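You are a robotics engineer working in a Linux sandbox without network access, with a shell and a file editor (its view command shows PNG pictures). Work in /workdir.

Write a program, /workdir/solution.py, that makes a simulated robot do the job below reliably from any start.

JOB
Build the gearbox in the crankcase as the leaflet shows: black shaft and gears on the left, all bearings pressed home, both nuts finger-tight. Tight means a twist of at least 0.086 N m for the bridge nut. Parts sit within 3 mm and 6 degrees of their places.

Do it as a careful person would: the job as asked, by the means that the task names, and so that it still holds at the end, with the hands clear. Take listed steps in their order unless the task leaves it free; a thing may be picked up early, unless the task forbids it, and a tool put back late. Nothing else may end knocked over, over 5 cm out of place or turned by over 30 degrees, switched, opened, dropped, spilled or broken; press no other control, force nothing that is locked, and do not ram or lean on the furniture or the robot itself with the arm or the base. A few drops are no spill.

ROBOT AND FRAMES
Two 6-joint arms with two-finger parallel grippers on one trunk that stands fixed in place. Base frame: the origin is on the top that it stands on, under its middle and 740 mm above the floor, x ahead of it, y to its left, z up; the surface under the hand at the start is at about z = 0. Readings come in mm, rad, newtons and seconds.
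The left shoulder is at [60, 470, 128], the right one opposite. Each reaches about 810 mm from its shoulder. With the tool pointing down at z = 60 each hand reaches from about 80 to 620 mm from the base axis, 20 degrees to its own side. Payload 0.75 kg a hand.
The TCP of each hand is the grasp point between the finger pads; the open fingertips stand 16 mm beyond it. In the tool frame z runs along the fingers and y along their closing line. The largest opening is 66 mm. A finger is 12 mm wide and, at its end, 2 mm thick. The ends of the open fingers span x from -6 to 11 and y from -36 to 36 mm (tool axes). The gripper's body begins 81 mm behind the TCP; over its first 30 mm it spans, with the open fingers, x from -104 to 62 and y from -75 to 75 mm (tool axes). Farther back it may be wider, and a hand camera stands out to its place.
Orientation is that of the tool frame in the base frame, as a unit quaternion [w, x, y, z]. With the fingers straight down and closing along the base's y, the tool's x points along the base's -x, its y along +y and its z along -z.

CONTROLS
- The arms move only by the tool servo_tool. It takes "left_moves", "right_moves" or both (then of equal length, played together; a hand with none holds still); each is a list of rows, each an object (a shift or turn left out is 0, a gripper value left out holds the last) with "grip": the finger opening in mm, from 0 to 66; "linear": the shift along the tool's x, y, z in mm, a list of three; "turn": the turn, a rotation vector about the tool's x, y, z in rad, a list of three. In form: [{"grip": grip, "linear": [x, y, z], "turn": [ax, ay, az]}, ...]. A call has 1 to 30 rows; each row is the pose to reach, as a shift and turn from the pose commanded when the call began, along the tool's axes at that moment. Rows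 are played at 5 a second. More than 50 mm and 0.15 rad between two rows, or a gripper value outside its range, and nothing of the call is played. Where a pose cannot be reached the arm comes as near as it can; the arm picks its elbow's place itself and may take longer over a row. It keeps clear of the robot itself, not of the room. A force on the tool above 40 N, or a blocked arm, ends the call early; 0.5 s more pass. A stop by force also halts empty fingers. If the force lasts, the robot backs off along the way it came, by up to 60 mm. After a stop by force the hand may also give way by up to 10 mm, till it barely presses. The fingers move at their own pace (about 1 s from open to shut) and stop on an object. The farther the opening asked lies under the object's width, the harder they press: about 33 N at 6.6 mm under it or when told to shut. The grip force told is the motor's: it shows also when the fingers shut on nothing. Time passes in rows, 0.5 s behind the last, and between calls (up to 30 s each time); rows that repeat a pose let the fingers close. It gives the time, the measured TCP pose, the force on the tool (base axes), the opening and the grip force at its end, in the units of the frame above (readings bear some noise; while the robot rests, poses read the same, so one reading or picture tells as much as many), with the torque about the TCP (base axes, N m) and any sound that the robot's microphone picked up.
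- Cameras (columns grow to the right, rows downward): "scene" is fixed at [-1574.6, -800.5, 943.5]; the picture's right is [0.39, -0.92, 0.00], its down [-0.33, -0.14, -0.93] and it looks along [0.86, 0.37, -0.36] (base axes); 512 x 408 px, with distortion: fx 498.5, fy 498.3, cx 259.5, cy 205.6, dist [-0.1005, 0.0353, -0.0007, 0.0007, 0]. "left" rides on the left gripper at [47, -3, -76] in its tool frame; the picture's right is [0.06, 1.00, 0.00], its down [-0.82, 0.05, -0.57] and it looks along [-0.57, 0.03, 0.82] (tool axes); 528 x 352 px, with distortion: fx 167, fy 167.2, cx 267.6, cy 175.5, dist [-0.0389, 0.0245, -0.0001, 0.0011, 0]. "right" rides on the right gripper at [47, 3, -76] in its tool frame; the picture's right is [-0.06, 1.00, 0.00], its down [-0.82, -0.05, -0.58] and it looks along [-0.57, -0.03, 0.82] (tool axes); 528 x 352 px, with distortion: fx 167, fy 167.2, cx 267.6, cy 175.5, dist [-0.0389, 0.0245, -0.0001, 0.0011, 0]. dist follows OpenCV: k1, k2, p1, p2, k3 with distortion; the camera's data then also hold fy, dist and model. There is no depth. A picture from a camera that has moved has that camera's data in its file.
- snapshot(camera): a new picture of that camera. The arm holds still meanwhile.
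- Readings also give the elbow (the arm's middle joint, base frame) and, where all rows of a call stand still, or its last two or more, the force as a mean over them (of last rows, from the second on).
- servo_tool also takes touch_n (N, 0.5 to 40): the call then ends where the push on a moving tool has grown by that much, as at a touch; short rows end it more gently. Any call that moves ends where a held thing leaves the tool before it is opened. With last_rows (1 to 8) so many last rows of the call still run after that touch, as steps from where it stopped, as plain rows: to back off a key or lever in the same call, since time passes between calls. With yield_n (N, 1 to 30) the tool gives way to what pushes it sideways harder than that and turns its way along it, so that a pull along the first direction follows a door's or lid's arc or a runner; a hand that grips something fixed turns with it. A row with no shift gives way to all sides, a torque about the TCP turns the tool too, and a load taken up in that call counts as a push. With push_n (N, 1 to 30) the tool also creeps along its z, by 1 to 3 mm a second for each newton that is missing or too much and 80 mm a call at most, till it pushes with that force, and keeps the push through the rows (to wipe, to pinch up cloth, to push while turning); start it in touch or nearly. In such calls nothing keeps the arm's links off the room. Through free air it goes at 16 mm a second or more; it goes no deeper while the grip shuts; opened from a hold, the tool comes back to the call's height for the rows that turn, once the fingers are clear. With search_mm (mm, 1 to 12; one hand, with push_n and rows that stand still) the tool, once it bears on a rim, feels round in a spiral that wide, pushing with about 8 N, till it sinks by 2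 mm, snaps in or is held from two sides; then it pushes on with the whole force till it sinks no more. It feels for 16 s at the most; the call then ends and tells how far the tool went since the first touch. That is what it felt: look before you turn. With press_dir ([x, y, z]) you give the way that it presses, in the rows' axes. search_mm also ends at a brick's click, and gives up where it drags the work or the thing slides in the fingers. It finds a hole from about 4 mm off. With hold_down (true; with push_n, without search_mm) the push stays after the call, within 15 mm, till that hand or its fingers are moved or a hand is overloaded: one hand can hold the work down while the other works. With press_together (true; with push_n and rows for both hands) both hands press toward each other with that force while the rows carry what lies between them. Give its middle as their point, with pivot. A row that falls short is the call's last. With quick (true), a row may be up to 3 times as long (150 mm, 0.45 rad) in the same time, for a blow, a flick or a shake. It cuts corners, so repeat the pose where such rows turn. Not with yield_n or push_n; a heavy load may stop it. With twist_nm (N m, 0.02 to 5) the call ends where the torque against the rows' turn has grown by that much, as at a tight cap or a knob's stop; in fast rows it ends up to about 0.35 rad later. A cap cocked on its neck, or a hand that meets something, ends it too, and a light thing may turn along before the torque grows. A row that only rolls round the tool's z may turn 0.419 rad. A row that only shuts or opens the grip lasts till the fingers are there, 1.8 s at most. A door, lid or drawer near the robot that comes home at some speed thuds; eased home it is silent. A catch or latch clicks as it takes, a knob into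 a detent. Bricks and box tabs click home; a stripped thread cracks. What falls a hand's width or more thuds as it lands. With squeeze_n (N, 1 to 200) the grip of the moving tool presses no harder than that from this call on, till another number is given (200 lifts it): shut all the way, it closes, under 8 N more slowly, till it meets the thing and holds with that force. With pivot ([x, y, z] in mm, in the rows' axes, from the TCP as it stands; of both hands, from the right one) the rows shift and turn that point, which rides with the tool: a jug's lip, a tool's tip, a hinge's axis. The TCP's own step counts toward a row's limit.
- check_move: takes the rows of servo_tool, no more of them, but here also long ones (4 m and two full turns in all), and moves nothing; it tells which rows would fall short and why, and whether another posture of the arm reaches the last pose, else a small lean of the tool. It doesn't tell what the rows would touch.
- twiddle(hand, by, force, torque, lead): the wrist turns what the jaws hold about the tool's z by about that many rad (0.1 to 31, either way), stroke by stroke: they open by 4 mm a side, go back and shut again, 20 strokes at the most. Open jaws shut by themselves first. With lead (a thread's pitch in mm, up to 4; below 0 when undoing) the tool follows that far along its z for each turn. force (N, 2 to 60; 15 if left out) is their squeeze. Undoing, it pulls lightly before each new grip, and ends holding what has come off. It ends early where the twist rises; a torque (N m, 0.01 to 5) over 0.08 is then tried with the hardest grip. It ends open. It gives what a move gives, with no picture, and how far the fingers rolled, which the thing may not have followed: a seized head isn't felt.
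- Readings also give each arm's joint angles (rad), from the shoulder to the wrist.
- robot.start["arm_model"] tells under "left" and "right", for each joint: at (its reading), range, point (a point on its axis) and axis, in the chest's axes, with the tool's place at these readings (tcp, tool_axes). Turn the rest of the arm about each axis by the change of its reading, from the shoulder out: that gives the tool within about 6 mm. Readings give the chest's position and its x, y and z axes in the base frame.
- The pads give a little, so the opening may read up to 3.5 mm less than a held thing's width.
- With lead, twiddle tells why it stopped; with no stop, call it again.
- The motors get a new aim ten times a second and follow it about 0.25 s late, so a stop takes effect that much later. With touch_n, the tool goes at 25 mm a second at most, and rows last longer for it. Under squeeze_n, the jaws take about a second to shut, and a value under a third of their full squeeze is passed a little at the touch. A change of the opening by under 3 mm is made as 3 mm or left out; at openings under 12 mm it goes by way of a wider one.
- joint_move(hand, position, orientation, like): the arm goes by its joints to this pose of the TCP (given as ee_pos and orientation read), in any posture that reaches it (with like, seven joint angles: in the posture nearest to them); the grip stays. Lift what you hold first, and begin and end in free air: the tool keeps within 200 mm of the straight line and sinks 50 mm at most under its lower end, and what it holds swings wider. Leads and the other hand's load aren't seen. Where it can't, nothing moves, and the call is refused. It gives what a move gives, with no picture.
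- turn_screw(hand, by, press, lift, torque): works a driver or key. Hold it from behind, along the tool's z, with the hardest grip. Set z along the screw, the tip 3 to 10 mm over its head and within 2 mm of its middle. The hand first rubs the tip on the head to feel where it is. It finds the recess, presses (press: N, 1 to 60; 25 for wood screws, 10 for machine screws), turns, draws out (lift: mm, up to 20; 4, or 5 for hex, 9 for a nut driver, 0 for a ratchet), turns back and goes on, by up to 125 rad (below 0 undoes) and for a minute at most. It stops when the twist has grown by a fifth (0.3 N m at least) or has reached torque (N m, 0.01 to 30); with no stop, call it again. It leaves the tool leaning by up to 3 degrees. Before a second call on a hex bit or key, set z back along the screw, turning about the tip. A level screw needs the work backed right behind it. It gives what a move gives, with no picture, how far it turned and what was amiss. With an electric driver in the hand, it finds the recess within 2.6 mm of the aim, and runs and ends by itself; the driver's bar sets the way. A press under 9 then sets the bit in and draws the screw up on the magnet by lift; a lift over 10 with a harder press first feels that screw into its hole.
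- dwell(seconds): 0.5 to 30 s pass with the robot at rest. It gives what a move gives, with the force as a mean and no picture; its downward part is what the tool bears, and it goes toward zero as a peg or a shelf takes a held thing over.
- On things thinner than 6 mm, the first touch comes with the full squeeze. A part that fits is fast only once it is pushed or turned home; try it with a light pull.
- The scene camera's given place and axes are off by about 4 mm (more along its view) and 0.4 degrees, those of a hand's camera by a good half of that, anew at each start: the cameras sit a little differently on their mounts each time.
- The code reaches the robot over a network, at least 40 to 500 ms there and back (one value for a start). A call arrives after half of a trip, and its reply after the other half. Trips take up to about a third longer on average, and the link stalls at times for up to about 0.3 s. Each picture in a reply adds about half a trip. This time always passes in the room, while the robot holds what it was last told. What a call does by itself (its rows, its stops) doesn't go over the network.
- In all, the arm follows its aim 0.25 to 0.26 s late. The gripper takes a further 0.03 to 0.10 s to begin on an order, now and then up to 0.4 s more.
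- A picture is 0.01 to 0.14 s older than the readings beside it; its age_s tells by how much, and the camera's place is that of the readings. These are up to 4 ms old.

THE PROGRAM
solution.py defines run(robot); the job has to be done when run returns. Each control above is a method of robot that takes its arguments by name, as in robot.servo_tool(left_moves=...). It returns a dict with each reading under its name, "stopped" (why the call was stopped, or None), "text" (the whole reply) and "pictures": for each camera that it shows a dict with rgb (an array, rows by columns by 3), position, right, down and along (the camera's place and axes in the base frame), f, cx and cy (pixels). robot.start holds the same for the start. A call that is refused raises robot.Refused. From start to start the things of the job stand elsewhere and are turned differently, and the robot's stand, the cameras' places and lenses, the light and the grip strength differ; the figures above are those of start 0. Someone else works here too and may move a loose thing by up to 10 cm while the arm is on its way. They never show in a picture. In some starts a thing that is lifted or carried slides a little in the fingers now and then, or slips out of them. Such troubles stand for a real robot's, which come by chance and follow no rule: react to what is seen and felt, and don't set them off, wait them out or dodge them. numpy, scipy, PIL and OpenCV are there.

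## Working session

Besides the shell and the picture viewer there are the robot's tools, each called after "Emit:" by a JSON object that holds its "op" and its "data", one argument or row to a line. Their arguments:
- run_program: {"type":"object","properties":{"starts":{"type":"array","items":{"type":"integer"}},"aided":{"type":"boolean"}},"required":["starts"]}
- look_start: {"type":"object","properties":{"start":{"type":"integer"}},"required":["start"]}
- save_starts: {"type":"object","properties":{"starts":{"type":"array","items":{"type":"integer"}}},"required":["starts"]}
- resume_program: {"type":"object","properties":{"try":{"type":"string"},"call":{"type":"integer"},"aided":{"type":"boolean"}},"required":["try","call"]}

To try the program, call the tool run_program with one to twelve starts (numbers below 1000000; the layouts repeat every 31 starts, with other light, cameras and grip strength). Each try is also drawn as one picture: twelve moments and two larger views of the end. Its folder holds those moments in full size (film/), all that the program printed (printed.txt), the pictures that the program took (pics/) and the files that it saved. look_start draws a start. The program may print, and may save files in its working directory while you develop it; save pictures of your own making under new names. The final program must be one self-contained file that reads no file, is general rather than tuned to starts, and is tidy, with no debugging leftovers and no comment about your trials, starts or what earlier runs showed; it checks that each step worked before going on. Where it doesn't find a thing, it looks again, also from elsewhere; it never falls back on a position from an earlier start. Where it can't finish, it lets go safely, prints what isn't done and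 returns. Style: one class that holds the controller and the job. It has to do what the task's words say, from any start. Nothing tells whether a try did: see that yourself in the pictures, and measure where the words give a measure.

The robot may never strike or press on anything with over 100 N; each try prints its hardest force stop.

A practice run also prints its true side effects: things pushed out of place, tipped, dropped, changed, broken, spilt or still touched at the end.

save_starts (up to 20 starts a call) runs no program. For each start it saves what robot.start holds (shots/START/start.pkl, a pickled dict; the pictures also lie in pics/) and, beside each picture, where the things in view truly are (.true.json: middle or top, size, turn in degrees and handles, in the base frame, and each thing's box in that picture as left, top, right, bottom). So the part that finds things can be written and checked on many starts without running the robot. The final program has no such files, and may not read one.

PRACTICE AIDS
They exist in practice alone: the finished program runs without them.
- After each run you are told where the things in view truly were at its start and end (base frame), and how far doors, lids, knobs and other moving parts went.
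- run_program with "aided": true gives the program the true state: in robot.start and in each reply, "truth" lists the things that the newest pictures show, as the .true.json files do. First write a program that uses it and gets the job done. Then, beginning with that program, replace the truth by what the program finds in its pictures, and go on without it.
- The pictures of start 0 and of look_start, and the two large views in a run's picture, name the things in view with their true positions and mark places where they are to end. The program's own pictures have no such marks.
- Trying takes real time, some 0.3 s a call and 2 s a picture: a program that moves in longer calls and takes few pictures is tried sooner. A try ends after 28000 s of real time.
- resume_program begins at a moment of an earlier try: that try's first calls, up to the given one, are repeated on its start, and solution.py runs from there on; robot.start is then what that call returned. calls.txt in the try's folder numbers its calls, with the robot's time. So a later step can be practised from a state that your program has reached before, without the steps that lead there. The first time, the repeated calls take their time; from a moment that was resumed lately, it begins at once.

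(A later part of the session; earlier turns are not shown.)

```bash
cd /workdir && cat src/30_vision.py src/40_motion.py
```

```text
def camera_of(picture):
    return pose(picture["position"], square([picture["right"], picture["down"], picture["along"]]))


def distort(lens, points):
    k1, k2, p1, p2, k3 = lens.distortion
    x, y = points[..., 0], points[..., 1]
    r = x * x + y * y
    gain = 1 + r * (k1 + r * (k2 + r * k3))
    return np.stack([x * gain + 2 * p1 * x * y + p2 * (r + 2 * x * x),
                     y * gain + p1 * (r + 2 * y * y) + 2 * p2 * x * y], -1)


def project(view, points):
    local = carry(invert(view.camera), points)
    flat = np.clip(local[..., :2] / np.maximum(local[..., 2:], 1e-3), -2.5, 2.5)
    return distort(view.lens, flat) * view.lens.focal + view.lens.centre


def sample(view, image, points, outside=0.0):
    pixels = project(view, points).astype(np.float32)
    return cv2.remap(image, pixels[..., 0], pixels[..., 1], cv2.INTER_CUBIC, borderValue=(outside,) * 3)


def in_sight(view, points):
    """Whether these points fall in the picture and clear of the fingers."""
    pixels = np.rint(project(view, points)).astype(int)
    rows, columns = view.clear.shape
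    return view.clear[pixels[..., 1].clip(0, rows - 1), pixels[..., 0].clip(0, columns - 1)]


def unscreened(view, points):
    """Whether none of the gearbox's parts stands between these points and the camera."""
    sights = points[:, None] + unit(view.camera[:3, 3] - points)[:, None] * np.arange(4, 110, 5)[:, None]
    centres = sights.mean(0)
    near = gaps_from(centres, view.screens).min(1) < np.linalg.norm(sights - centres, axis=2).max()
    return (gaps_from(sights, view.screens[near]) > 0).all((0, 2))


def rays_to(view, points):
    return unit(carry(invert(view.camera), points))


def on_plane(camera, rays, frame):
    """Where the camera's rays meet the frame's xy plane, in that frame."""
    local = invert(frame) @ camera
    rays = rays @ local[:3, :3].T
    return local[:3, 3] - rays * (local[2, 3] / rays[..., 2:])


def radii(half, step):
    return np.linalg.norm(grid((0, 0, 0), half, step), axis=2)


def correlate(image, kernel):
    return cv2.filter2D(image, -1, kernel.astype(np.float32), borderType=cv2.BORDER_CONSTANT)


def peaks(score, points, floor, apart):
    """The score's local maxima over the floor, best first, as (score, point) to a fraction of a cell."""
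    found = []
    is_peak = (score == ndimage.maximum_filter(score, apart)) & (score > floor)
    for i, j in np.argwhere(is_peak[1:-1, 1:-1]) + 1:
        point = points[i, j].copy()
        for di, dj in ((1, 0), (0, 1)):
            before, here, after = score[i - di, j - dj], score[i, j], score[i + di, j + dj]
            point += (points[i + di, j + dj] - points[i, j]) * (after - before) / (4 * here - 2 * before - 2 * after + 1e-6)
        found.append((float(score[i, j]), point))
    return sorted(found, key=lambda entry: -entry[0])


def channel(view, axis):
    return view.rgb @ np.float32(axis)


def log_colours(rgb):
    logs = np.log(rgb + 20)
    return np.dstack([logs.mean(2), logs[..., 0] - logs[..., 1], logs[..., 2] - logs[..., 1]])


def against_bench(rgb):
    """The picture's colours less those of the green bench around each pixel."""
    colours = log_colours(rgb)
    smooth = cv2.GaussianBlur(colours, (0, 0), 1.5)
    green = (smooth[..., 1] < -.08) & (smooth[..., 2] < -.04) & (smooth[..., 2] > -.45) & (smooth[..., 0] > 4.1)
    typical = np.median(colours[green], 0) if green.sum() > 300 else np.float32([4.9, -.14, -.15])
    bench = (np.abs(smooth - typical) < (.5, .06, .06)).all(2).astype(np.float32)[..., None]
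    weight = cv2.GaussianBlur(bench, (0, 0), 20)[..., None]
    return colours - (cv2.GaussianBlur(colours * bench, (0, 0), 20) + .02 * typical) / (weight + .02)


def likeness(colours, pattern, window):
    """At each cell: the cosine between the colours under the window and the pattern, and their ratio."""
    colours, pattern = colours * COLOUR_WEIGHT, pattern * COLOUR_WEIGHT * window[..., None]
    common = sum(correlate(np.ascontiguousarray(colours[..., k]), pattern[..., k]) for k in range(3))
    power = np.maximum(correlate((colours ** 2).sum(2), window), 1e-3)
    own = (pattern ** 2).sum()
    return common / np.sqrt(power * own), common / own


def tinted(colours, tint):
    return ((colours > tint[0]) & (colours < tint[1])).all(2).astype(np.float32)


def seen_from_above(view, points):
    return in_sight(view, points) & (unit(points - view.camera[:3, 3])[..., 2] < -.6)


def rings_in(view, names, centre, half, step=1.4):
    """The ringed parts that lie flat within a square, as (name, score, frame)."""
    points = grid(np.add(centre, 9 * Z), half + 36, step)
    colours, usable = sample(view, view.colours, points), seen_from_above(view, points)
    found = []
    for name in names:
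        kind = PARTS[name]
        distance = radii(kind.radius + 2, step)
        pattern = np.full(distance.shape + (3,), SHADE, np.float32)
        for radius, colour in kind.bands[::-1]:
            pattern[distance < radius] = colour
        window = distance < kind.radius + 2
        score, strength = likeness(colours, cv2.GaussianBlur(pattern, (0, 0), 1.1 / step), window)
        whole = correlate(usable.astype(np.float32), window / window.sum()) > .9
        for value, point in peaks(score * whole * (strength > .5), points, .76, 9):
            top = pose(np.add(centre, Z * kind.height))
            point = carry(top, on_plane(view.camera, rays_to(view, point), top))
            found.append((name, value, resting(kind, np.r_[point[:2], centre[2]])))
    kept = []
    for name, value, frame in sorted(found, key=lambda entry: -entry[1] - .002 * PARTS[entry[0]].radius):
        if all(np.linalg.norm(frame[:2, 3] - other[:2, 3]) > .8 * (PARTS[name].radius + PARTS[rival].radius)
               for rival, _, other in kept):
            kept.append((name, value, frame))
    return kept


def merit(view, points):
    """How well a view shows these points."""
    sight = points - view.camera[:3, 3]
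    distance = np.linalg.norm(sight, axis=-1)
    return in_sight(view, points) * np.maximum(-sight[..., 2] / distance - .5, 0) * (250 / distance) ** 2


def fuse(views, tint, points):
    """The share of the views in which these points have that tint; NaN where fewer than two show them."""
    total, weight, count = np.zeros((3,) + points.shape[:-1], np.float32)
    for view in views:
        near = np.ix_(*map(np.unique, np.nonzero(np.abs(points - view.camera[:3, 3]).max(2) < 380)))
        if points[near].size:
            worth = merit(view, points[near])
            total[near] += worth * sample(view, tinted(view.colours, tint), points[near])
            weight[near] += worth
            count[near] += worth > 0
    return np.where(count > 1, total / (weight + 1e-9), np.nan)


def cross_section(kind, frame, points):
    """The points' distances from a part; under zero within it."""
    if not kind.length:
        return gaps_to(points, solids_of(kind, frame))
    sides = ConvexHull(carry(frame, kind.face[:, :3])[:, :2]).equations
    return (points[..., :2] @ sides[:, :2].T + sides[:, 2]).max(-1)


def shapes_in(views, kind, tilt, points):
    """Where on a grid a part that rests at that tilt fills a patch of its tint, as (score, frame)."""
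    yaws = np.arange(0, 3.1 if kind.length else 6.2 if tilt else .1, np.pi / 24)
    stances = [resting(kind, 0 * Z, yaw, tilt) for yaw in yaws]
    rise, size = 2 * middle(kind, stances[0])[2], np.hypot(kind.length / 2 + kind.radius, kind.height / 2) + 8
    levels = np.linspace(0, rise, 1 + 2 * max(1, int(rise / 14)))[1::2]
    slices, found = np.array([fuse(views, kind.tint, points + Z * level) for level in levels]), []
    surely, maybe = np.nan_to_num(slices), np.nan_to_num(slices, nan=1)
    for stance in stances:
        cuts = cross_section(kind, stance, np.array([grid(Z * level, size, MAP_STEP) for level in levels]))
        inside, around = (cuts < 0) & (radii(size, MAP_STEP) >= (0 if tilt else kind.bore)), (cuts > 2.5) & (cuts < 7)
        score = sum(map(correlate, surely, inside / inside.sum())) - sum(map(correlate, maybe, around / around.sum()))
        if score.max() > .4:
            found += [(value, shifted(stance, point)) for value, point in peaks(score, points, .4, 13)]
    return found


def distinct(kind, shapes):
    """The shapes, best first, without those that are much like a better one."""
    kept = []
    for score, frame in sorted(shapes, key=lambda shape: -shape[0]):
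        if all(np.linalg.norm(middle(kind, frame) - middle(kind, other)) > 10 + kind.height / 4 or frame[:3, 2] @ other[:3, 2] < .5
               for other in kept):
            kept.append(frame)
            yield score, frame


def edges(view, image, points, normals, span):
    """For each point: how far along its normal the image rises most steeply, and how steeply."""
    steps = np.arange(-span, span + .1, .25)
    values = sample(view, image, points[:, None] + normals[:, None] * steps[:, None])
    slopes = ndimage.gaussian_filter1d(values, 1.3, axis=1, order=1, mode="nearest") * 4
    rows, best = np.arange(len(points)), slopes[:, 1:-1].argmax(1) + 1
    before, here, after = slopes[rows, best - 1], slopes[rows, best], slopes[rows, best + 1]
    offsets = steps[best] + .25 * (after - before) / np.maximum(4 * here - 2 * before - 2 * after, 1e-6)
    sound = (here >= before) & (here >= after) & in_sight(view, points)
    return np.where(sound, offsets, 0), np.where(sound, here, 0)


def ring_rays(view, ring, frame, span=1.75, count=32):
    """Rays to the middle line of a coloured ring that lies about in the frame's xy plane."""
    axis, inner, outer = ring
    image, spokes = channel(view, axis), circle(count) @ frame[:3, :3].T
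    inside, rise = edges(view, image, frame[:3, 3] + spokes * inner, spokes, span)
    outside, fall = edges(view, image, frame[:3, 3] + spokes * outer, -spokes, span)
    contrast = np.minimum(rise, fall)
    good = (contrast > max(3, .35 * np.percentile(contrast, 80))) & (np.abs(inside + outside) < 1.5)
    middle = (inner + inside + outer - outside) / 2
    return rays_to(view, frame[:3, 3] + spokes * middle[:, None])[good]


def robust(errors, scale):
    return 1 / np.sqrt(1 + (errors / scale) ** 2)


def plane_slopes(camera, points, normals, up=Z):
    """How points seen on a plane move along their normals when the camera shifts and turns."""
    sight = points - camera[:3, 3]
    along = normals - up * ((normals * sight).sum(1) / (sight @ up))[:, None]
    return np.c_[along, np.cross(sight, along)]


def fit_ring(view, ring, frame, restraint, spans=(2.5, 1.5, 1.5)):
    """The pose of a ring near the frame, and the share of it that shows there."""
    radius, start, change = (ring[1] + ring[2]) / 2, frame, np.zeros(6)
    for span in spans:
        rays = ring_rays(view, ring, frame, span)
        if len(rays) < 12:
            return frame, 0.0
        for _ in range(4):
            seen = on_plane(view.camera, rays, frame)
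            errors = np.linalg.norm(seen, axis=1) - radius
            along = plane_slopes(invert(frame) @ view.camera, seen, unit(seen))[:, :3]
            weights = robust(errors, .4) / .2
            slopes = np.r_[np.c_[along, np.cross(seen, along)] * weights[:, None], restraint]
            change += np.linalg.lstsq(slopes, np.r_[errors * weights, -restraint @ change], rcond=None)[0]
            frame = start @ pose(change[:3], turn(change[3:]))
    return frame, (np.abs(errors) < .45).sum() / 26


def meets(kind, eye, points):
    """Whether the lines of sight from the eye through these points meet a turned part (all in its frame)."""
    rays, hit = points - eye, np.zeros(points.shape[:-1], bool)
    nearest = -(rays[..., :2] @ eye[:2]) / (rays[..., :2] ** 2).sum(-1)
    for radius, top, bottom in sections(kind):
        ends = np.sort([(-depth - eye[2]) / (rays[..., 2] + 1e-9) for depth in (top, bottom)], 0)
        hit |= np.linalg.norm(eye[:2] + rays[..., :2] * np.clip(nearest, *ends)[..., None], axis=-1) < radius
    return hit


def turned_outline(kind, eye):
    """Points on a turned part's outline as the eye sees it, and their outward normals (all in its frame)."""
    marks, bearing = [], np.arctan2(eye[1], eye[0])
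    for radius, top, bottom in sections(kind):
        opened = np.arccos(min(1, radius / np.hypot(*eye[:2])))
        for side in (turn(Z * (bearing + opened))[:, 0], turn(Z * (bearing - opened))[:, 0]):
            marks += [np.r_[side * radius - Z * depth, side] for depth in np.arange(top + 1.5, bottom - 1, 2.5)]
        spokes = circle(int(3 * radius))
        for depth, way in ((top, Z), (bottom, -Z)):
            rim = spokes * radius - Z * depth
            across = unit(np.cross(np.cross(Z, spokes), rim - eye))
            marks += list(np.c_[rim, across * np.sign((across * (spokes + way)).sum(1))[:, None]])
    marks = np.array(marks)
    return marks[~meets(kind, eye, marks[:, :3] + .3 * marks[:, 3:]) & ~meets(kind, eye, marks[:, :3] + 2 * marks[:, 3:])]


def bore_outline(kind, eye):
    """The same for what shows through its bore."""
    spokes, depths = np.tile(circle(24), (2, 1)), np.repeat([.4, kind.height - .4], 24)
    rim = spokes * kind.bore - Z * depths[:, None]
    rays = rim - .3 * spokes - eye
    other_end = eye + rays * ((depths - kind.height - eye[2]) / rays[:, 2])[:, None]
    return np.c_[rim, unit(np.cross(np.cross(Z, spokes), rays))][np.linalg.norm(other_end[:, :2], axis=1) < kind.bore]


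def plate_outline(kind, eye):
    """The same for a plate: the foot of the walls that face the eye, and the top of the others."""
    normals = kind.face[:, 3:]
    points = kind.face[:, :3] - Z * kind.wall * (((eye - kind.face[:, :3]) * normals).sum(1) > 0)[:, None]
    return np.c_[points, unit(np.cross(np.cross(normals, Z), points - eye))]


def outline(view, kind, frame):
    eye = carry(invert(frame), view.camera[:3, 3])
    marks = turned_outline(kind, eye) if kind.face is None else plate_outline(kind, eye)
    if kind.bore:
        marks = np.r_[marks, bore_outline(kind, eye)]
    return carry(frame, marks[:, :3]), marks[:, 3:] @ frame[:3, :3].T


def colour_edges(view, points, normals, span):
    """For each point: how far along its normal the colour changes most, and how much."""
    steps = np.arange(-span - .5, span + .6, .25)
    line = points[:, None] + normals[:, None] * steps[:, None]
    rgb = sample(view, view.rgb, line).clip(0) + 20
    colours = rgb @ EDGE_AXES / rgb.mean((1, 2), keepdims=True)
    slopes = np.linalg.norm(ndimage.gaussian_filter1d(colours, 2, axis=1, order=1, mode="nearest"), axis=2) * 4
    best = (slopes * (1 - .3 * (steps / span) ** 2)).argmax(1).clip(1, len(steps) - 2)
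    before, here, after = (slopes[np.arange(len(points)), best + k] for k in (-1, 0, 1))
    offsets = steps[best] + np.clip(.25 * (after - before) / np.maximum(4 * here - 2 * before - 2 * after, 1e-6), -.3, .3)
    return offsets, here * (np.abs(offsets) < span)


def outline_edges(view, kind, frame, span):
    """A row for each point of a part's outline that shows: how it moves with the part, the offset and the strength
< truncated lines 308-322 >
...does."""
    start, change = frame, np.zeros(6)
    for span in (4, 2.5, 1.5, 1.5) if len(views) == 1 else (6, 4, 2.5, 1.5, 1.5):
        rows = np.vstack([outline_edges(view, kind, frame, span) for view in views])
        if len(rows) < 12:
            return frame, 0.0
        slopes, (offsets, strength, filled), step = rows[:, :6], rows[:, 6:].T, np.zeros(6)
        for _ in range(5):
            misses = offsets - slopes @ step
            weights = np.clip(strength / .08 - .2, 0, 1) * robust(misses, span / 4) ** 2
            step += np.linalg.lstsq(np.r_[slopes * weights[:, None], restraint],
                                    np.r_[misses * weights, -restraint @ (change + step)], rcond=None)[0]
        change += step
        frame = start @ pose(change[:3], turn(change[3:]))
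    good, normals = (np.abs(misses) < .6) & (strength > .06), slopes[:, :3]
    some, whole = (part.T @ part + .2 * np.eye(3) for part in (normals[good], normals))
    weakest_way = np.linalg.eigvals(np.linalg.solve(whole, some)).real.min()
    return frame, (good.mean() + weakest_way) / 2 * min(1, .3 + filled.mean())


def restraint_of(frame, spread, pivot):
    """What a shift and turn in the frame cost, the spread being along and about the pivot's axes."""
    local = invert(pivot) @ frame
    rows = np.kron(np.eye(2), local[:3, :3])
    rows[:3, 3:] = np.cross(local[:3, 3], local[:3, :3].T).T
    return rows / np.array(spread)[:, None]


def best_fit(views, kind, frames, spread, pivot=None):
    """The pose of a part that is about in one of these frames, and how well it fits.

    Poses far beyond the spread, or from frames after the first, have to fit clearly better."""
    if kind is PARTS["sprocket"]:
        frames = [frame @ pose(axes=turn(Z * quarter * np.pi / 26)) for frame in frames for quarter in (0, 1, -1, 2)]
    fits = []
    for index, (frame, slack) in enumerate([(frames[0], 1)] + [(frame, 5) for frame in frames]):
        restraint = restraint_of(frame, spread, pose(frame[:3, 3]) if pivot is None else pivot) / slack
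        if kind.rings and unit(carry(invert(frame), views[0].camera[:3, 3]))[2] > .45:
            fitted, share = max((fit_ring(views[0], ring, frame, restraint) for ring in kind.rings), key=lambda fit: fit[1])
        else:
            fitted, share = fit_outline(views, kind, frame, restraint)
        fits.append((share - .1 * min(index, 2), fitted, share))
    return max(fits, key=lambda fit: fit[0])[1:]


def measure(view, kind, frames, spread, pivot=None):
    """That pose, if it fits well enough, else None."""
    fitted, share = best_fit([view], kind, frames, spread, pivot)
    return fitted if share > .42 else None


def agreement(views, kind, frame, spread):
    """A part's pose, put right in the clearest of the views, and how well two of them bear it out."""
    clearest = sorted(views, key=lambda view: -merit(view, middle(kind, frame)))[:4]
    fitted, _ = best_fit(clearest, kind, [frame], spread)
    return fitted, sum(sorted(best_fit([view], kind, [fitted], SAME)[1] for view in clearest)[-2:]) / 2


def dark_dots(view, centre, half, floor=.78):
    """Bolt holes: dark dots on a light ground, on the level of the centre."""
    points, distance = grid(centre, half + 7, .6), radii(6, .6)
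    grey = sample(view, channel(view, LIGHT), points)
    window = distance < 6
    dot = cv2.GaussianBlur((distance > 2.6).astype(np.float32), (0, 0), 1.2)
    dot = (dot - dot[window].mean()) * window
    mean = correlate(grey, window / window.sum())
    spread = np.sqrt(np.maximum(correlate(grey * grey, window) - mean ** 2 * window.sum(), 1))
    common = correlate(grey, dot)
    score = common / spread / np.linalg.norm(dot) * (common / (dot ** 2).sum() > .3 * mean + 10)
    inside = (np.abs(points - centre).max(2) < half + .7) & in_sight(view, points)
    return [point for _, point in peaks(score * inside, points, floor, 13)]


def refine_camera(view, rays, points, spread):
    """The camera's pose that puts the rays on the points, within spread of its present one; the misses."""
    change, level = np.zeros(6), pose(Z * points[0, 2])
    for _ in range(8):
        camera = nudged(view.camera, change)
        seen = carry(level, on_plane(camera, rays, level))
        misses = np.linalg.norm(seen - points, axis=1)
        weights = np.tile(robust(misses, max(.4, 2 * np.median(misses))) / .2, 2)
        slopes = np.vstack([plane_slopes(camera, seen, np.tile(axis, (len(seen), 1))) for axis in (X, Y)])
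        errors = (points - seen)[:, :2].T.ravel()
        change += np.linalg.lstsq(np.r_[slopes * weights[:, None], np.diag(1 / np.array(spread))],
                                  np.r_[errors * weights, -change / spread], rcond=None)[0]
    return nudged(view.camera, change), misses


def match_bolt_holes(view, centre, half):
    """Finds the crankcase's pattern of holes unaided: its rough frame and {hole number: ray}, or None."""
    dots = np.array(dark_dots(view, np.r_[centre[:2], RIM_Z], half)[:40]).reshape(-1, 3)
    seen, model = dots[:, :2] @ (1, 1j), BOLT_HOLES @ (1, 1j)
    guesses = []
    for a, b in zip(*np.triu_indices(len(model), 1)):
        scales = (seen[None] - seen[:, None]) / (model[b] - model[a])
        for i, j in np.argwhere((np.abs(np.log(np.abs(scales) + 1e-9)) < .25) & (np.abs(np.angle(scales)) < .8)):
            gaps = np.abs((model - model[a])[:, None] * scales[i, j] + seen[i] - seen)
            guesses.append((np.exp(-(gaps.min(1) / 9) ** 2).sum(), gaps))
    for _, gaps in sorted(guesses, key=lambda guess: -guess[0])[:8]:
        holes = np.flatnonzero(gaps.min(1) < 14)
        if len(holes) < 5:
            continue
        matches = gaps.argmin(1)[holes]
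        scale, origin = np.polyfit(model[holes], seen[matches], 1)
        case = pose((origin.real, origin.imag, 0), turn(Z * np.angle(scale)))
        rays = rays_to(view, dots[matches])
        _, misses = refine_camera(view, rays, bolt_holes(case)[holes], [40] * 3 + [.15] * 3)
        if (misses < .8).sum() >= 5:
            return case, {hole: ray for hole, ray, miss in zip(holes, rays, misses) if miss < .8}
    return None


def bolt_holes(case):
    return carry(case, np.c_[BOLT_HOLES, np.full(len(BOLT_HOLES), RIM_Z)])


def track_bolt_holes(view, case, reach):
    """{hole number: ray} for the holes that show within reach of where they should."""
    rays = {}
    for number, hole in enumerate(bolt_holes(case)):
        sight = hole - view.camera[:3, 3]
        if unit(sight)[2] < -.5 and np.linalg.norm(sight) < 380 and in_sight(view, hole):
            dots = dark_dots(view, hole, reach)
            if dots:
                rays[number] = rays_to(view, dots[0])
    return rays


def clear_of_fingers(view):
    mask = np.ones(view.rgb.shape[:2], np.uint8)
    tool = view.camera @ invert(true_mount(view.arm))
    for corners in fingers(view.width):
        for section in (corners[:8], corners[4:12], corners[8:]):
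            hull = cv2.convexHull(project(view, carry(tool, section)).astype(np.float32))
            cv2.fillConvexPoly(mask, np.rint(hull).astype(np.int32), 0)
    mask[[0, -1]] = mask[:, [0, -1]] = 0
    return cv2.erode(mask, np.ones((5, 5), np.uint8)) > 0


class Failure(Exception):
    """A step that did not work."""


class Gearbox:
    """The controller of the two arms, and the job."""

    def __init__(self, robot):
        self.robot = robot
        self.arms = [self.new_arm(side) for side in ("left", "right")]
        self.case, self.snapped = None, False
        self.things, self.fitted, self.sightings, self.leads = [], [], [], {}
        self.far_bench, self.walls = np.zeros(FAR_BENCH.shape[:2]), []
        self.note(robot.start)
        for arm in self.arms:
            arm.command = arm.angles.copy()
            arm.mount = invert(chain(arm, arm.angles)[0]) @ camera_of(robot.start["pictures"][arm.side])

    # Moving.

    def new_arm(self, side):
        model, chest = self.robot.start["arm_model"][side], np.round(self.robot.start["chest position"])
        points = np.array(model["point"])[JOINTS] + chest
        return Record(side=side, sign=1 if side == "left" else -1, axes=unit(np.array(model["axis"])[JOINTS]),
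                      points=points, zero=np.array(model["at"])[JOINTS], limits=np.array(model["range"])[JOINTS],
                      tool=pose(model["tcp"] + chest, square(model["tool_axes"])), shoulder=points[1],
                      calibration=np.zeros(len(CALIBRATION_SPREAD)), held=None, load=None, way=None, parked=False,
                      sense=np.sign(np.dot(model["axis"][6], model["tool_axes"][2])), tip=TIP * Z, ways=np.zeros(6), steps=0, fix=pose(), midline=0.0)

    def note(self, reply):
        """Takes over a reply's readings; the tool's pose gives steadier angles than the joints' own."""
        for arm in self.arms:
            w, x, y, z = reply[arm.side + "_orientation"]
            tool = pose(reply[arm.side + "_ee_pos"], Rotation.from_quat([x, y, z, w]).as_matrix())
            angles = np.array(reply[arm.side + "_joint angles"])[JOINTS]
            solved = solve_chain(arm, tool, angles)
            arm.angles = angles if solved is None else solved
            arm.width = reply[arm.side + "_gripper_width"]
            arm.force = np.array(reply[arm.side + "_wrist_force"])

    def call(self, control, **arguments):
        self.reply = getattr(self.robot, control)(**arguments)
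        self.note(self.reply)
        self.snapped |= "snap" in self.reply["text"]
        return self.reply["stopped"]

    def play(self, arm, waypoints, grip=None, rest=1, stride=45.0, **options):
        """Commands the arm through these joint angles; gives the reason if it was stopped."""
        path, arm.steps = [arm.command], 0
        for goal in waypoints:
            path += list(np.linspace(path[-1], goal, rows_between(arm, path[-1], goal, stride) + 1)[1:])
        path = path[1:] or path
        for first in range(0, len(path), 20):
            chunk = path[first:first + 20] + [path[-1]] * (rest if first + 20 >= len(path) else 0)
            origin = invert(chain(arm, arm.command)[0])
            steps = [origin @ chain(arm, angles)[0] for angles in chunk]
            rows = [{"linear": step[:3, 3].tolist(), "turn": turn_vector(step[:3, :3]).tolist()} for step in steps]
            if grip is not None:
                rows = [dict(row, grip=float(grip)) for row in rows]
            stopped = self.call("servo_tool", **{arm.side + "_moves": rows}, **options)
            arm.command = arm.angles.copy() if stopped else chunk[-1]
            if arm.load and arm.width < PARTS[arm.load.name].width - 5:
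                raise Failure(f"the {self.lose(arm).name} slipped in the fingers")
            if stopped:
                return stopped
        return None

    def roll(self, arm, *angles, pace=.4, **options):
        """Turns the hand about its own axis to one angle after the other; gives the reason if it was stopped."""
        rows = [{"turn": [0, 0, part]} for start, end in zip((0, *angles), angles)
                for part in np.linspace(start, end, 2 + int(abs(end - start) / pace))[1:].tolist()]
        stopped = self.call("servo_tool", **{arm.side + "_moves": rows + rows[-1:]}, **options)
        arm.command = arm.angles.copy() if stopped else arm.command + np.eye(6)[5] * angles[-1] * arm.sense
        return stopped

    def reach(self, arm, goal):
        angles = joint_angles(arm, goal, 15)
        if angles is None:
            raise Failure(f"the {arm.side} arm is at the end of its reach")
        return angles

    def shift(self, arm, goal, force=(0, 0, 0), via=(), **options):
        """Moves to the goal, each joint being commanded past it by its friction and by what the force takes."""
        angles, start = self.reach(arm, goal), via[-1] if len(via) else arm.angles
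        tool, axes, points = chain(arm, angles)
        load = twists(axes, points, tool[:3, 3])[:3].T @ force / STIFFNESS
        ahead = angles + load - start
        lead = np.sign(ahead) * DEAD_BAND * (np.abs(ahead) > STILL)
        return self.play(arm, [*via, start + lead, angles + load + lead], **options)

    def steer(self, arm, goal, via=(), **options):
        """A move in free air, after which the way that each joint went tells where its command lies."""
        start = via[-1] if len(via) else arm.angles
        stopped = self.shift(arm, goal, via=via, **options)
        if not stopped and np.linalg.norm(arm.force * (.5, .5, 1)) > CONTACT:
            return "blocked"
        if not stopped:
            arm.ways = np.sign(arm.angles - start) * (np.abs(arm.angles - start) > 2 * STILL)
            arm.command = arm.angles + np.where(arm.ways, arm.ways * DEAD_BAND,
                                                np.clip(arm.command - arm.angles, -DEAD_BAND, DEAD_BAND))
        return stopped

    def lower(self, arm, goal, *heights, **options):
        """Comes down to these heights over the goal, step by step, and gives how far it is off the last.

        The joints keep their ways, so that their slack stays the same and the scatter of the steps averages out.
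        Waist and shoulder would lose a small turn in their friction; the other joints make up for them."""
        for height in heights:
            stop, start, steps = shifted(goal, Z * height), arm.angles, min(arm.steps + 1, 4)
            angles, shoulder = self.reach(arm, stop), self.reach(arm, goal)[1] - start[1]
            still = np.zeros(6, bool)
            still[0] = abs(angles[0] - start[0]) < (1.5 if steps == 1 else 4) * DEAD_BAND[0]
            still[1] = shoulder > -3 * DEAD_BAND[1] and (angles[1] < start[1] if arm.ways[1] > 0 else shoulder < DEAD_BAND[1])
            tool, axes, points = chain(arm, angles + arm.calibration[5:11])
            slopes = twists(axes, points, carry(tool, arm.tip)) * np.array([1, 1, 1, 20, 20, 20])[:, None]
            angles[~still] += np.linalg.lstsq(slopes[:, ~still], slopes @ ((angles - start) * still), rcond=None)[0]
            ways = np.where(np.abs(angles - start) > REVERSAL, np.sign(angles - start), arm.ways)
            ways[1] = 1 if shoulder > -3 * DEAD_BAND[1] else -1
            arm.ways = np.where(still, arm.ways, ways)
            held = np.r_[(arm.command[0] + start[0]) / 2, arm.command[1:]]
            self.play(arm, [np.where(still, held, angles + ways * DEAD_BAND)], **{"stride": 10, **options})
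            going = ((arm.angles - start) * ways > 2 * STILL) & ~still
            slack = arm.command - arm.angles
            error = ways * going * DEAD_BAND - slack
            arm.command = np.where(going | (DEAD_BAND < DEAD_BAND[0]), arm.command + error / np.r_[1, [steps] * 5],
                                   arm.angles + np.clip(slack, -DEAD_BAND, DEAD_BAND))
            arm.steps = steps
        return carry(self.tool(arm), arm.tip) - carry(stop, arm.tip)
```

```bash
cd /workdir && sed -n 64,89p src/10_head.py; sed -n 1,75p src/20_geometry.py; sed -n 222,248p src/30_vision.py
```

```text
                      (50, 95), (26, 104), (-30, 104), (-48, 96)])
CASE_AHEAD = 280.0
RIM_Z, FLOOR_Z = 45.4, 22.0
SEAT_X, SEAT_Y, SEAT_Z = .25, 20.58, 38.5
STUD_Y, STUD_Z, PILLAR_Z = 82.3, 124.0, 100.0
BOARD_HOLE, BOARD_FOOT = 35.0, 7.5
PITCH, TORQUE, STROKE = 1.25, .13, 5.0

# The far side of the bench, where the leaflet stands and leans back.
FAR_BENCH = np.stack(np.meshgrid(np.arange(440, 720, 10), np.arange(-715, 720, 10), [0.0], indexing="ij"), -1)[:, :, 0]
LEAFLET_LEAN = .38

# Colours against the bench: log brightness, log red over green, log blue over green.
HOLE, SHADE = (-.7, .03, .03), (-.1, 0, 0)
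STEEL, WHITE, BLACK = (.3, .12, .13), (.6, .12, .13), (-.7, .1, .1)
RED, YELLOW, BLUE = (-.1, .8, .1), (.25, .3, -.62), (0, -.22, .52)
STEEL_TEETH, BLACK_TEETH = (-.12, .07, .06), (-.55, .05, .05)
BENCH_TINT, DARK_TINT = ((-.6, -.06, -.06), (.4, .06, .06)), ((-9, -9, -9), (-.45, 9, 9))
STEEL_TINT, WOOD_TINT = ((-.5, .05, -.02), (9, .4, .4)), ((-.4, .25, -9), (9, 9, -.08))
PALE_TINT, BRASS_TINT = ((-.6, .06, -9), (9, 9, 9)), ((-.8, .05, -9), (9, 9, .03))
ANY_TINT = (-9, 9)
COLOUR_WEIGHT, EDGE_AXES = np.float32([1, 2, 2]), np.float32([(.33, .33, .33), (3, -3, 0), (0, -3, 3)]).T
REDNESS, YELLOWNESS, BLUENESS = (1, -1, 0), (.5, .5, -1), (-1, 0, 1)
LIGHT, DARK = (.33, .33, .33), (-.33, -.33, -.33)


def unit(vector):
    return vector / np.linalg.norm(vector, axis=-1, keepdims=True)


def turn(vector):
    return cv2.Rodrigues(np.asarray(vector, float))[0]


def turn_vector(matrix):
    return Rotation.from_matrix(matrix).as_rotvec()


def pose(position=(0, 0, 0), axes=np.eye(3)):
    result = np.eye(4)
    result[:3, :3], result[:3, 3] = axes, position
    return result


def square(axes):
    u, _, vt = np.linalg.svd(np.array(axes, float).T)
    return u @ vt


def invert(frame):
    return pose(-frame[:3, 3] @ frame[:3, :3], frame[:3, :3].T)


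def carry(frame, points):
    return np.asarray(points, float) @ frame[:3, :3].T + frame[:3, 3]


def shifted(frame, shift):
    return pose(frame[:3, 3] + shift, frame[:3, :3])


def nudged(frame, twist):
    """The frame, shifted by twist[:3] and turned about its own origin by twist[3:] (base axes)."""
    return pose(frame[:3, 3] + twist[:3], turn(twist[3:]) @ frame[:3, :3])


def difference(goal, frame):
    return np.r_[goal[:3, 3] - frame[:3, 3], turn_vector(goal[:3, :3] @ frame[:3, :3].T)]


def tool_pose(position, yaw, lean=0.0):
    """Fingers down, the camera looking along yaw; a positive lean points the fingers that way, too."""
    return pose(position, turn(Z * yaw) @ turn(-Y * lean) @ DOWN)


def wrap(angle, period=2 * np.pi):
    return (angle + period / 2) % period - period / 2


def circle(count):
    angles = np.arange(count) * 2 * np.pi / count
    return np.c_[np.cos(angles), np.sin(angles), np.zeros(count)]


def grid(centre, half, step):
    steps = np.arange(-round(half / step), round(half / step) + 1) * step
    return np.asarray(centre, float) + np.stack(np.meshgrid(steps, steps, [0.0], indexing="ij"), -1)[:, :, 0]


def chain(arm, angles):
    """The tool's pose at these joint angles, and each joint's axis and a point on it."""
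    rotation, shift, axes, points = np.eye(3), np.zeros(3), [], []
    for axis, point, angle in zip(arm.axes, arm.points, angles - arm.zero):
        axes.append(rotation @ axis)
        points.append(rotation @ point + shift)
        rotation = rotation @ turn(axis * angle)
        shift = points[-1] - rotation @ point
    return pose(shift, rotation) @ arm.tool, np.array(axes), np.array(points)


def twists(axes, points, at):
    return np.c_[along, np.cross(sight, along)]


def fit_ring(view, ring, frame, restraint, spans=(2.5, 1.5, 1.5)):
    """The pose of a ring near the frame, and the share of it that shows there."""
    radius, start, change = (ring[1] + ring[2]) / 2, frame, np.zeros(6)
    for span in spans:
        rays = ring_rays(view, ring, frame, span)
        if len(rays) < 12:
            return frame, 0.0
        for _ in range(4):
            seen = on_plane(view.camera, rays, frame)
            errors = np.linalg.norm(seen, axis=1) - radius
            along = plane_slopes(invert(frame) @ view.camera, seen, unit(seen))[:, :3]
            weights = robust(errors, .4) / .2
            slopes = np.r_[np.c_[along, np.cross(seen, along)] * weights[:, None], restraint]
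            change += np.linalg.lstsq(slopes, np.r_[errors * weights, -restraint @ change], rcond=None)[0]
            frame = start @ pose(change[:3], turn(change[3:]))
    return frame, (np.abs(errors) < .45).sum() / 26


def meets(kind, eye, points):
    """Whether the lines of sight from the eye through these points meet a turned part (all in its frame)."""
    rays, hit = points - eye, np.zeros(points.shape[:-1], bool)
    nearest = -(rays[..., :2] @ eye[:2]) / (rays[..., :2] ** 2).sum(-1)
    for radius, top, bottom in sections(kind):
        ends = np.sort([(-depth - eye[2]) / (rays[..., 2] + 1e-9) for depth in (top, bottom)], 0)
```

```bash
cd /workdir && cat src/45_routes.py src/50_survey.py src/52_finding.py
```

```text
    # Keeping clear.

    def fixtures(self):
        """The solids of the robot and the gearbox."""
        found = [solid(pose(600 * Z), 50, 600)] + ([] if self.case is None else case_solids(self.case))
        for arm in self.arms:
            foot = arm.shoulder * (1, 1, 0)
            found += [solid(pose(foot + 75 * Z), 115, 75), solid(pose(foot + 190 * Z), 85, 190)]
        return found + [body for thing in self.fitted for body in solids_of(PARTS[thing.name], thing.frame)]

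    def solids(self, skip=None, walls=True):
        """All that stands on the bench, as far as it is known."""
        found = self.fixtures() + self.walls * walls
        for thing in self.things:
            if thing is not skip and not any(thing is arm.load for arm in self.arms):
                found += solids_of(PARTS[thing.name], thing.frame)
        return np.array(found)

    def shape(self, arm, grip=None):
        """Balls that fill the hand and its load, in the tool's frame, while the fingers move to that opening."""
        if arm.load:
            return np.r_[hand_balls(arm.width), carry_balls(arm.held, balls_of(PARTS[arm.load.name]))]
        grip = arm.width if grip is None else grip
        return np.vstack([hand_balls(width) for width in np.linspace(grip, arm.width, 1 + int((abs(grip - arm.width) + 17) / 20))])

    def raised(self, arm, angles, height):
        """The joint angles with the hand and its load over that height, drawn in if need be."""
        tool = true_tool(arm, angles)
        balls = carry_balls(tool, self.shape(arm))
        rise = max(0, height - (balls[:, 2] - balls[:, 3]).min())
        inward = unit((arm.shoulder - tool[:3, 3]) * (1, 1, 0))
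        for drawn in range(0, 200, 20):
            found = joint_angles(arm, shifted(tool, Z * rise + inward * drawn))
            if found is not None:
                return found
        return angles

    def home(self, arm):
        return tool_pose(arm.shoulder * (1, 1, 0) + (270, -40 * arm.sign, 265), 0)

    def route(self, arm, angles, gap, heights):
        """The stops of the lowest way to these joint angles that keeps its margin, which is less next to its ends."""
        def spare(via):
            stops = [arm.angles, *via, angles]
            path = np.vstack([np.linspace(a, b, 2 + rows_between(arm, a, b, 18)) for a, b in zip(stops, stops[1:])])
            gaps, places = np.array([gap(posture) for posture in path]), np.array([chain(arm, at)[0][:2, 3] for at in path])
            margins = [gaps[end] - 2 + .15 * np.linalg.norm(places - places[end], axis=1) for end in (0, -1)]
            return (gaps - np.minimum(MARGIN, np.min(margins, 0))).min()

        routes = [[]] if len(heights) > 1 else []
        for height in heights:
            up, over = self.raised(arm, arm.angles, height), self.raised(arm, angles, height)
            routes += [[up], [over], [up, over]] if len(heights) > 1 else [[up, over]]
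        routes.append([up, joint_angles(arm, self.home(arm)), over])
        via = next((route for route in routes if spare(route) > 0), None)
        return [stop for stop in (max(routes, key=spare) if via is None else via) for _ in range(2)]

    def travel(self, arm, goal, grip=None, room=-np.inf):
        """Goes to a pose if it has that room, by a high way if the low one proves blocked; tells whether it did."""
        angles, shape = joint_angles(arm, goal), self.shape(arm, grip)
        solids = np.r_[self.solids(), [solid(pose(), 3000, 100)]]

        def gap(posture):
            return clearance(arm_balls(arm, posture, shape), solids)

        if angles is None or gap(angles) < room:
            return False
        for other in self.arms:
            if other is not arm and not other.parked:
                self.park(other)
        arm.parked = False
        return any(not self.steer(arm, goal, via=self.route(arm, angles, gap, heights), rest=3, grip=grip)
                   for heights in (ROUTE_HEIGHTS, ROUTE_HEIGHTS[-1:]))

    def park(self, arm):
        arm.parked = True
        self.travel(arm, self.home(arm))
        arm.parked = True

    # Looking and calibrating.

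    def look(self, arm):
        """A new picture of the arm's camera, with where that camera truly is."""
        picture = self.robot.snapshot(camera=arm.side)["pictures"][arm.side]
        angles = solve_chain(arm, camera_of(picture) @ invert(arm.mount), arm.angles)
        if angles is not None:
            arm.angles = angles
        lens = Record(focal=np.array([picture["f"], picture["fy"]]), centre=np.array([picture["cx"], picture["cy"]]),
                      distortion=picture["dist"])
        rgb = np.asarray(picture["rgb"], np.float32)
        view = Record(arm=arm, angles=arm.angles, width=arm.width, camera=true_camera(arm, arm.angles)[0], lens=lens, rgb=rgb,
                      colours=against_bench(rgb), screens=np.array(self.fixtures()))
        view.clear = clear_of_fingers(view)
        return view

    def look_from(self, arm, position, yaw, lean=0.0, roll=0.0):
        goal = tool_pose(position, yaw, lean) @ pose(axes=turn(X * roll))
        return self.look(arm) if self.travel(arm, goal) else None

    def record(self, view, marks, rays):
        """Keeps rays to bolt holes (by number) or parts for the calibration, and fits it anew."""
        if marks:
            self.sightings.append(Record(arm=view.arm, angles=view.angles, marks=marks, rays=np.array(rays)))
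            self.calibrate()
            view.camera = true_camera(view.arm, view.angles)[0]

    def calibrate(self):
        """Fits both arms' errors and the places of the crankcase and the parts to all the sightings."""
        size = len(CALIBRATION_SPREAD)
        parts = {id(mark): mark for seen in self.sightings for mark in seen.marks if isinstance(mark, Record)}
        columns = {key: 2 * size + 3 + 2 * index for index, key in enumerate(parts)}
        spread = np.r_[CALIBRATION_SPREAD, CALIBRATION_SPREAD, np.full(3 + 2 * len(parts), 1e3)]
        for scale in (8, 2, .8, .8):
            normal, pull = np.diag(spread ** -2), np.zeros(len(spread))
            pull[:2 * size] = -np.concatenate([arm.calibration for arm in self.arms]) / spread[:2 * size] ** 2
            holes = bolt_holes(self.case)
            for seen in self.sightings:
                camera, slopes = true_camera(seen.arm, seen.angles)
                points = np.array([mark.frame[:3, 3] if id(mark) in parts else holes[mark] for mark in seen.marks])
                rays = seen.rays @ camera[:3, :3].T
                hits = camera[:3, 3] + rays * ((points[:, 2] - camera[2, 3]) / rays[:, 2])[:, None]
                doubt = np.linalg.norm(hits - camera[:3, 3], axis=1) / -rays[:, 2] / 900 + .15
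                weights = robust(np.linalg.norm(points - hits, axis=1), scale * doubt / .4) / doubt
                for axis in (0, 1):
                    rows, first = np.zeros((len(points), len(spread))), 0 if seen.arm is self.arms[0] else size
                    rows[:, first:first + size] = plane_slopes(camera, hits, np.eye(3)[[axis] * len(hits)]) @ slopes
                    for row, mark, point in zip(rows, seen.marks, points):
                        if id(mark) in parts:
                            row[columns[id(mark)] + axis] = -1
                        else:
                            row[2 * size + axis] = -1
                            row[2 * size + 2] = -np.cross(Z, point - self.case[:3, 3])[axis]
                    rows *= weights[:, None]
                    normal += rows.T @ rows
                    pull += rows.T @ ((points - hits)[:, axis] * weights)
            change = np.linalg.solve(normal, pull)
            for index, arm in enumerate(self.arms):
                arm.calibration = arm.calibration + change[index * size:(index + 1) * size]
            x, y, yaw = change[2 * size:2 * size + 3]
            self.case = nudged(self.case, np.array([x, y, 0, 0, 0, yaw]))
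            for key, part in parts.items():
                part.frame = shifted(part.frame, np.r_[change[columns[key]:columns[key] + 2], 0])

    def sight_case(self, view):
        """Records the bolt holes that show in the view; gives their number."""
        if self.case is not None and sum(seen.arm is view.arm for seen in self.sightings) >= 3:
            rays = track_bolt_holes(view, self.case, 8)
        else:
            centre = np.r_[CASE_AHEAD, view.camera[1, 3], 0] if self.case is None else self.case[:3, 3]
            match = match_bolt_holes(view, centre, 230)
            if match is None:
                return 0
            rays = match[1]
            if self.case is None:
                self.case = match[0]
        self.record(view, list(rays), list(rays.values()))
        return len(rays)

    def sight_rings(self, view):
        """Lists the ringed parts that show in the view, and records them."""
        found = self.list_rings(view, RINGED)
        self.record(view, [thing for thing, _ in found], [rays_to(view, frame[:3, 3]) for _, frame in found])

    def find_case(self, arm):
        """Scans along the bench till the crankcase's holes show."""
        first = [] if self.case is None else [self.case[1, 3]] * 2
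        for index, side in enumerate(first + [arm.sign * side for side in (60, -60, 180, 0, 120, -120, 260, -180)]):
            for swing in (-.6, .9):
                view = self.look_at(np.array([CASE_AHEAD, side, RIM_Z]), arm.sign * swing * (1 + index % 2), [arm], 150)
                if view and self.sight_case(view):
                    return True
        return False

    def survey(self, arm):
        """Views of the crankcase and of the arm's half of the bench, with the wrist turned all ways."""
        if not self.find_case(arm):
            raise Failure("the crankcase was not found")
        views = []
        for ahead, side, swing, lean, roll in CASE_STANDS + BENCH_STANDS:
            if (ahead, side, swing, lean, roll) in CASE_STANDS:
                point = carry(self.case, (ahead, arm.sign * side, RIM_Z))
                view = self.look_at(point, arm.sign * swing, [arm], 135, lean, arm.sign * roll)
            else:
                view = self.look_from(arm, (ahead, arm.sign * side, 170), arm.sign * swing, lean, arm.sign * roll)
            if view:
                self.sight_case(view)
                self.sight_rings(view)
                views.append(view)
        return views

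    # Finding the parts.

    def sight_bench(self, view):
        """Puts up walls where the far side of the bench is hidden, as by the leaflet."""
        seen = in_sight(view, FAR_BENCH) & (np.linalg.norm(FAR_BENCH - view.camera[:3, 3], axis=2) < 500)
        self.far_bench += seen * (sample(view, tinted(view.colours, BENCH_TINT), FAR_BENCH) - .4)
        hidden = ndimage.binary_opening(self.far_bench <= 0, np.ones((4, 17)))
        fronts, self.walls = np.where(hidden.any(0), hidden.argmax(0), -9), []
        for run in np.split(np.arange(len(fronts)), np.flatnonzero(np.abs(np.diff(fronts)) > 3) + 1):
            if len(run) > 8 and fronts[run[0]] >= 0:
                x, y, _ = FAR_BENCH[fronts[run], run].T
                foot = pose((x.mean(), y.mean(), 0), turn(-Z * np.polyfit(y, x, 1)[0]) @ turn(Y * LEAFLET_LEAN))
                self.walls.append(solid(foot @ pose((22, 0, 310)), 5, 310, 55, np.ptp(y) + 5))

    def vacant(self, name, frame):
        """Whether a part could be in this place, which nothing else takes up."""
        return gaps_to(middle(PARTS[name], frame), self.solids(walls=False)) > 0

    def list_rings(self, view, names):
        """Enters those of these ringed parts that show in the view into the list; gives each with its pose as seen."""
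        found = []
        for name, _, guess in rings_in(view, names, view.camera[:3, 3] * (1, 1, 0), min(300, 1.2 * view.camera[2, 3])):
            frame = measure(view, PARTS[name], [guess], FLAT)
            if frame is not None:
                alike = [thing for thing in self.loose(name) if np.linalg.norm(thing.frame[:3, 3] - frame[:3, 3]) < 25]
                if not alike and self.vacant(name, frame):
                    alike = [thing_of(name, frame)]
                    self.things += alike
                found += [(thing, frame) for thing in alike[:1]]
        return found

    def guesses(self, views, name, points):
        """Lists of (score, frame) for a part, the likelier ways for it to stand first, each with its spread."""
        kind = PARTS[name]
        if "shaft" in name:
            yield FLAT, [(.6, resting(kind, carry(board.frame, (x, 0, 0)) * (1, 1, 0) + BOARD_FOOT * Z))
                         for board in self.loose("board") for x in (-BOARD_HOLE, BOARD_HOLE)]
        yield FLAT, shapes_in(views, kind, 0, points)
        if "shaft" in name:
            yield ASKEW, [shape for raised in (0, .25) for shape in shapes_in(views, kind, side_tilt(kind) - raised, points)]

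    def list_shapes(self, views, name, points):
        """Enters the missing parts of that name into the list, if their silhouettes show on a grid of the bench.

        Gives the places where they show less clearly."""
        kind, fits = PARTS[name], []
        for spread, shapes in self.guesses(views, name, points):
            for score, frame in islice((shape for shape in distinct(kind, shapes) if self.vacant(name, shape[1])), 10):
                frame, share = agreement(views, kind, frame, spread)
                fits.append((share + score / 2, frame))
                DEBUG.append((name, score, share, frame))
            fits.sort(key=lambda fit: -fit[0])
            for score, frame in fits:
                if score > kind.sure and self.missing(name) and self.vacant(name, frame):
                    self.things.append(thing_of(name, frame))
            if not self.missing(name):
                break
        return [middle(kind, frame) * (1, 1, 0) for _, frame in distinct(kind, fits) if self.vacant(name, frame)]

    def loose(self, name):
        return [thing for thing in self.things if thing.name == name]

    def missing(self, name):
        return PARTS[name].count > sum(thing.name == name for thing in self.things + self.fitted)

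    def forget(self, thing):
        self.things = [other for other in self.things if other is not thing]
        self.leads[thing.name] = [middle(PARTS[thing.name], thing.frame) * (1, 1, 0)]

    def look_at(self, point, swing=0.0, arms=None, height=155, lean=0.0, roll=0.0):
        """A view from over a point, from the side that swing chooses; None where no arm gets there."""
        for arm in arms or sorted(self.arms, key=lambda arm: np.linalg.norm(point - arm.shoulder)):
            x, y, _ = point - arm.shoulder
            for more, turned in ((0, 0), (.25, 0), (0, 1), (0, -1), (.5, 0), (.75, 0), (.5, -swing)):
                goal = tool_pose(point, np.arctan2(y, x), lean + more) @ pose(axes=turn(X * roll) @ turn(-Z * (swing + turned)))
                if self.travel(arm, goal @ pose(-Z * height / np.cos(lean + more)), grip=OPEN, room=10):
                    return self.look(arm)
        return None

    def search(self, name):
        """Looks for the missing parts of that name, first where they are likely to be; tells whether all were found."""
        likely, views = self.leads.get(name, []), []
        centre = likely[0] if self.fitted and likely else self.case[:3, 3]
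        others = [point for point in grid((320, 0, 0), 680, 170).reshape(-1, 3) if 100 < point[0] < 600]
        for index, point in enumerate(likely + sorted(others, key=lambda point: np.linalg.norm(point - centre))):
            for swing in (.8, -.8, 2.2) if index < len(likely) else (.8, -.8):
                view = self.missing(name) and self.look_at(point, swing)
                if view:
                    views.append(view)
                    self.sight_bench(view)
                    self.list_rings(view, list(filter(self.missing, RINGED)))
                    if not PARTS[name].rings:
                        self.list_shapes(views[-6:], name, grid(point, 260, MAP_STEP))
        return not self.missing(name)

    def take_stock(self, views):
        """Lists the parts without rings that show in these views of the whole bench."""
        for view in views:
            view.camera = true_camera(view.arm, view.angles)[0]
            self.sight_bench(view)
        bench = grid((350, 0, 0), 760, MAP_STEP)
        for name in SHAPED:
            self.leads[name] = self.list_shapes(views, name, bench[np.abs(bench[:, 0, 0] - 350) < 330])[:2]

    def explore(self):
        """Calibrates the arms and lists what lies on the bench."""
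        self.take_stock([view for arm in self.arms for view in self.survey(arm)])
```

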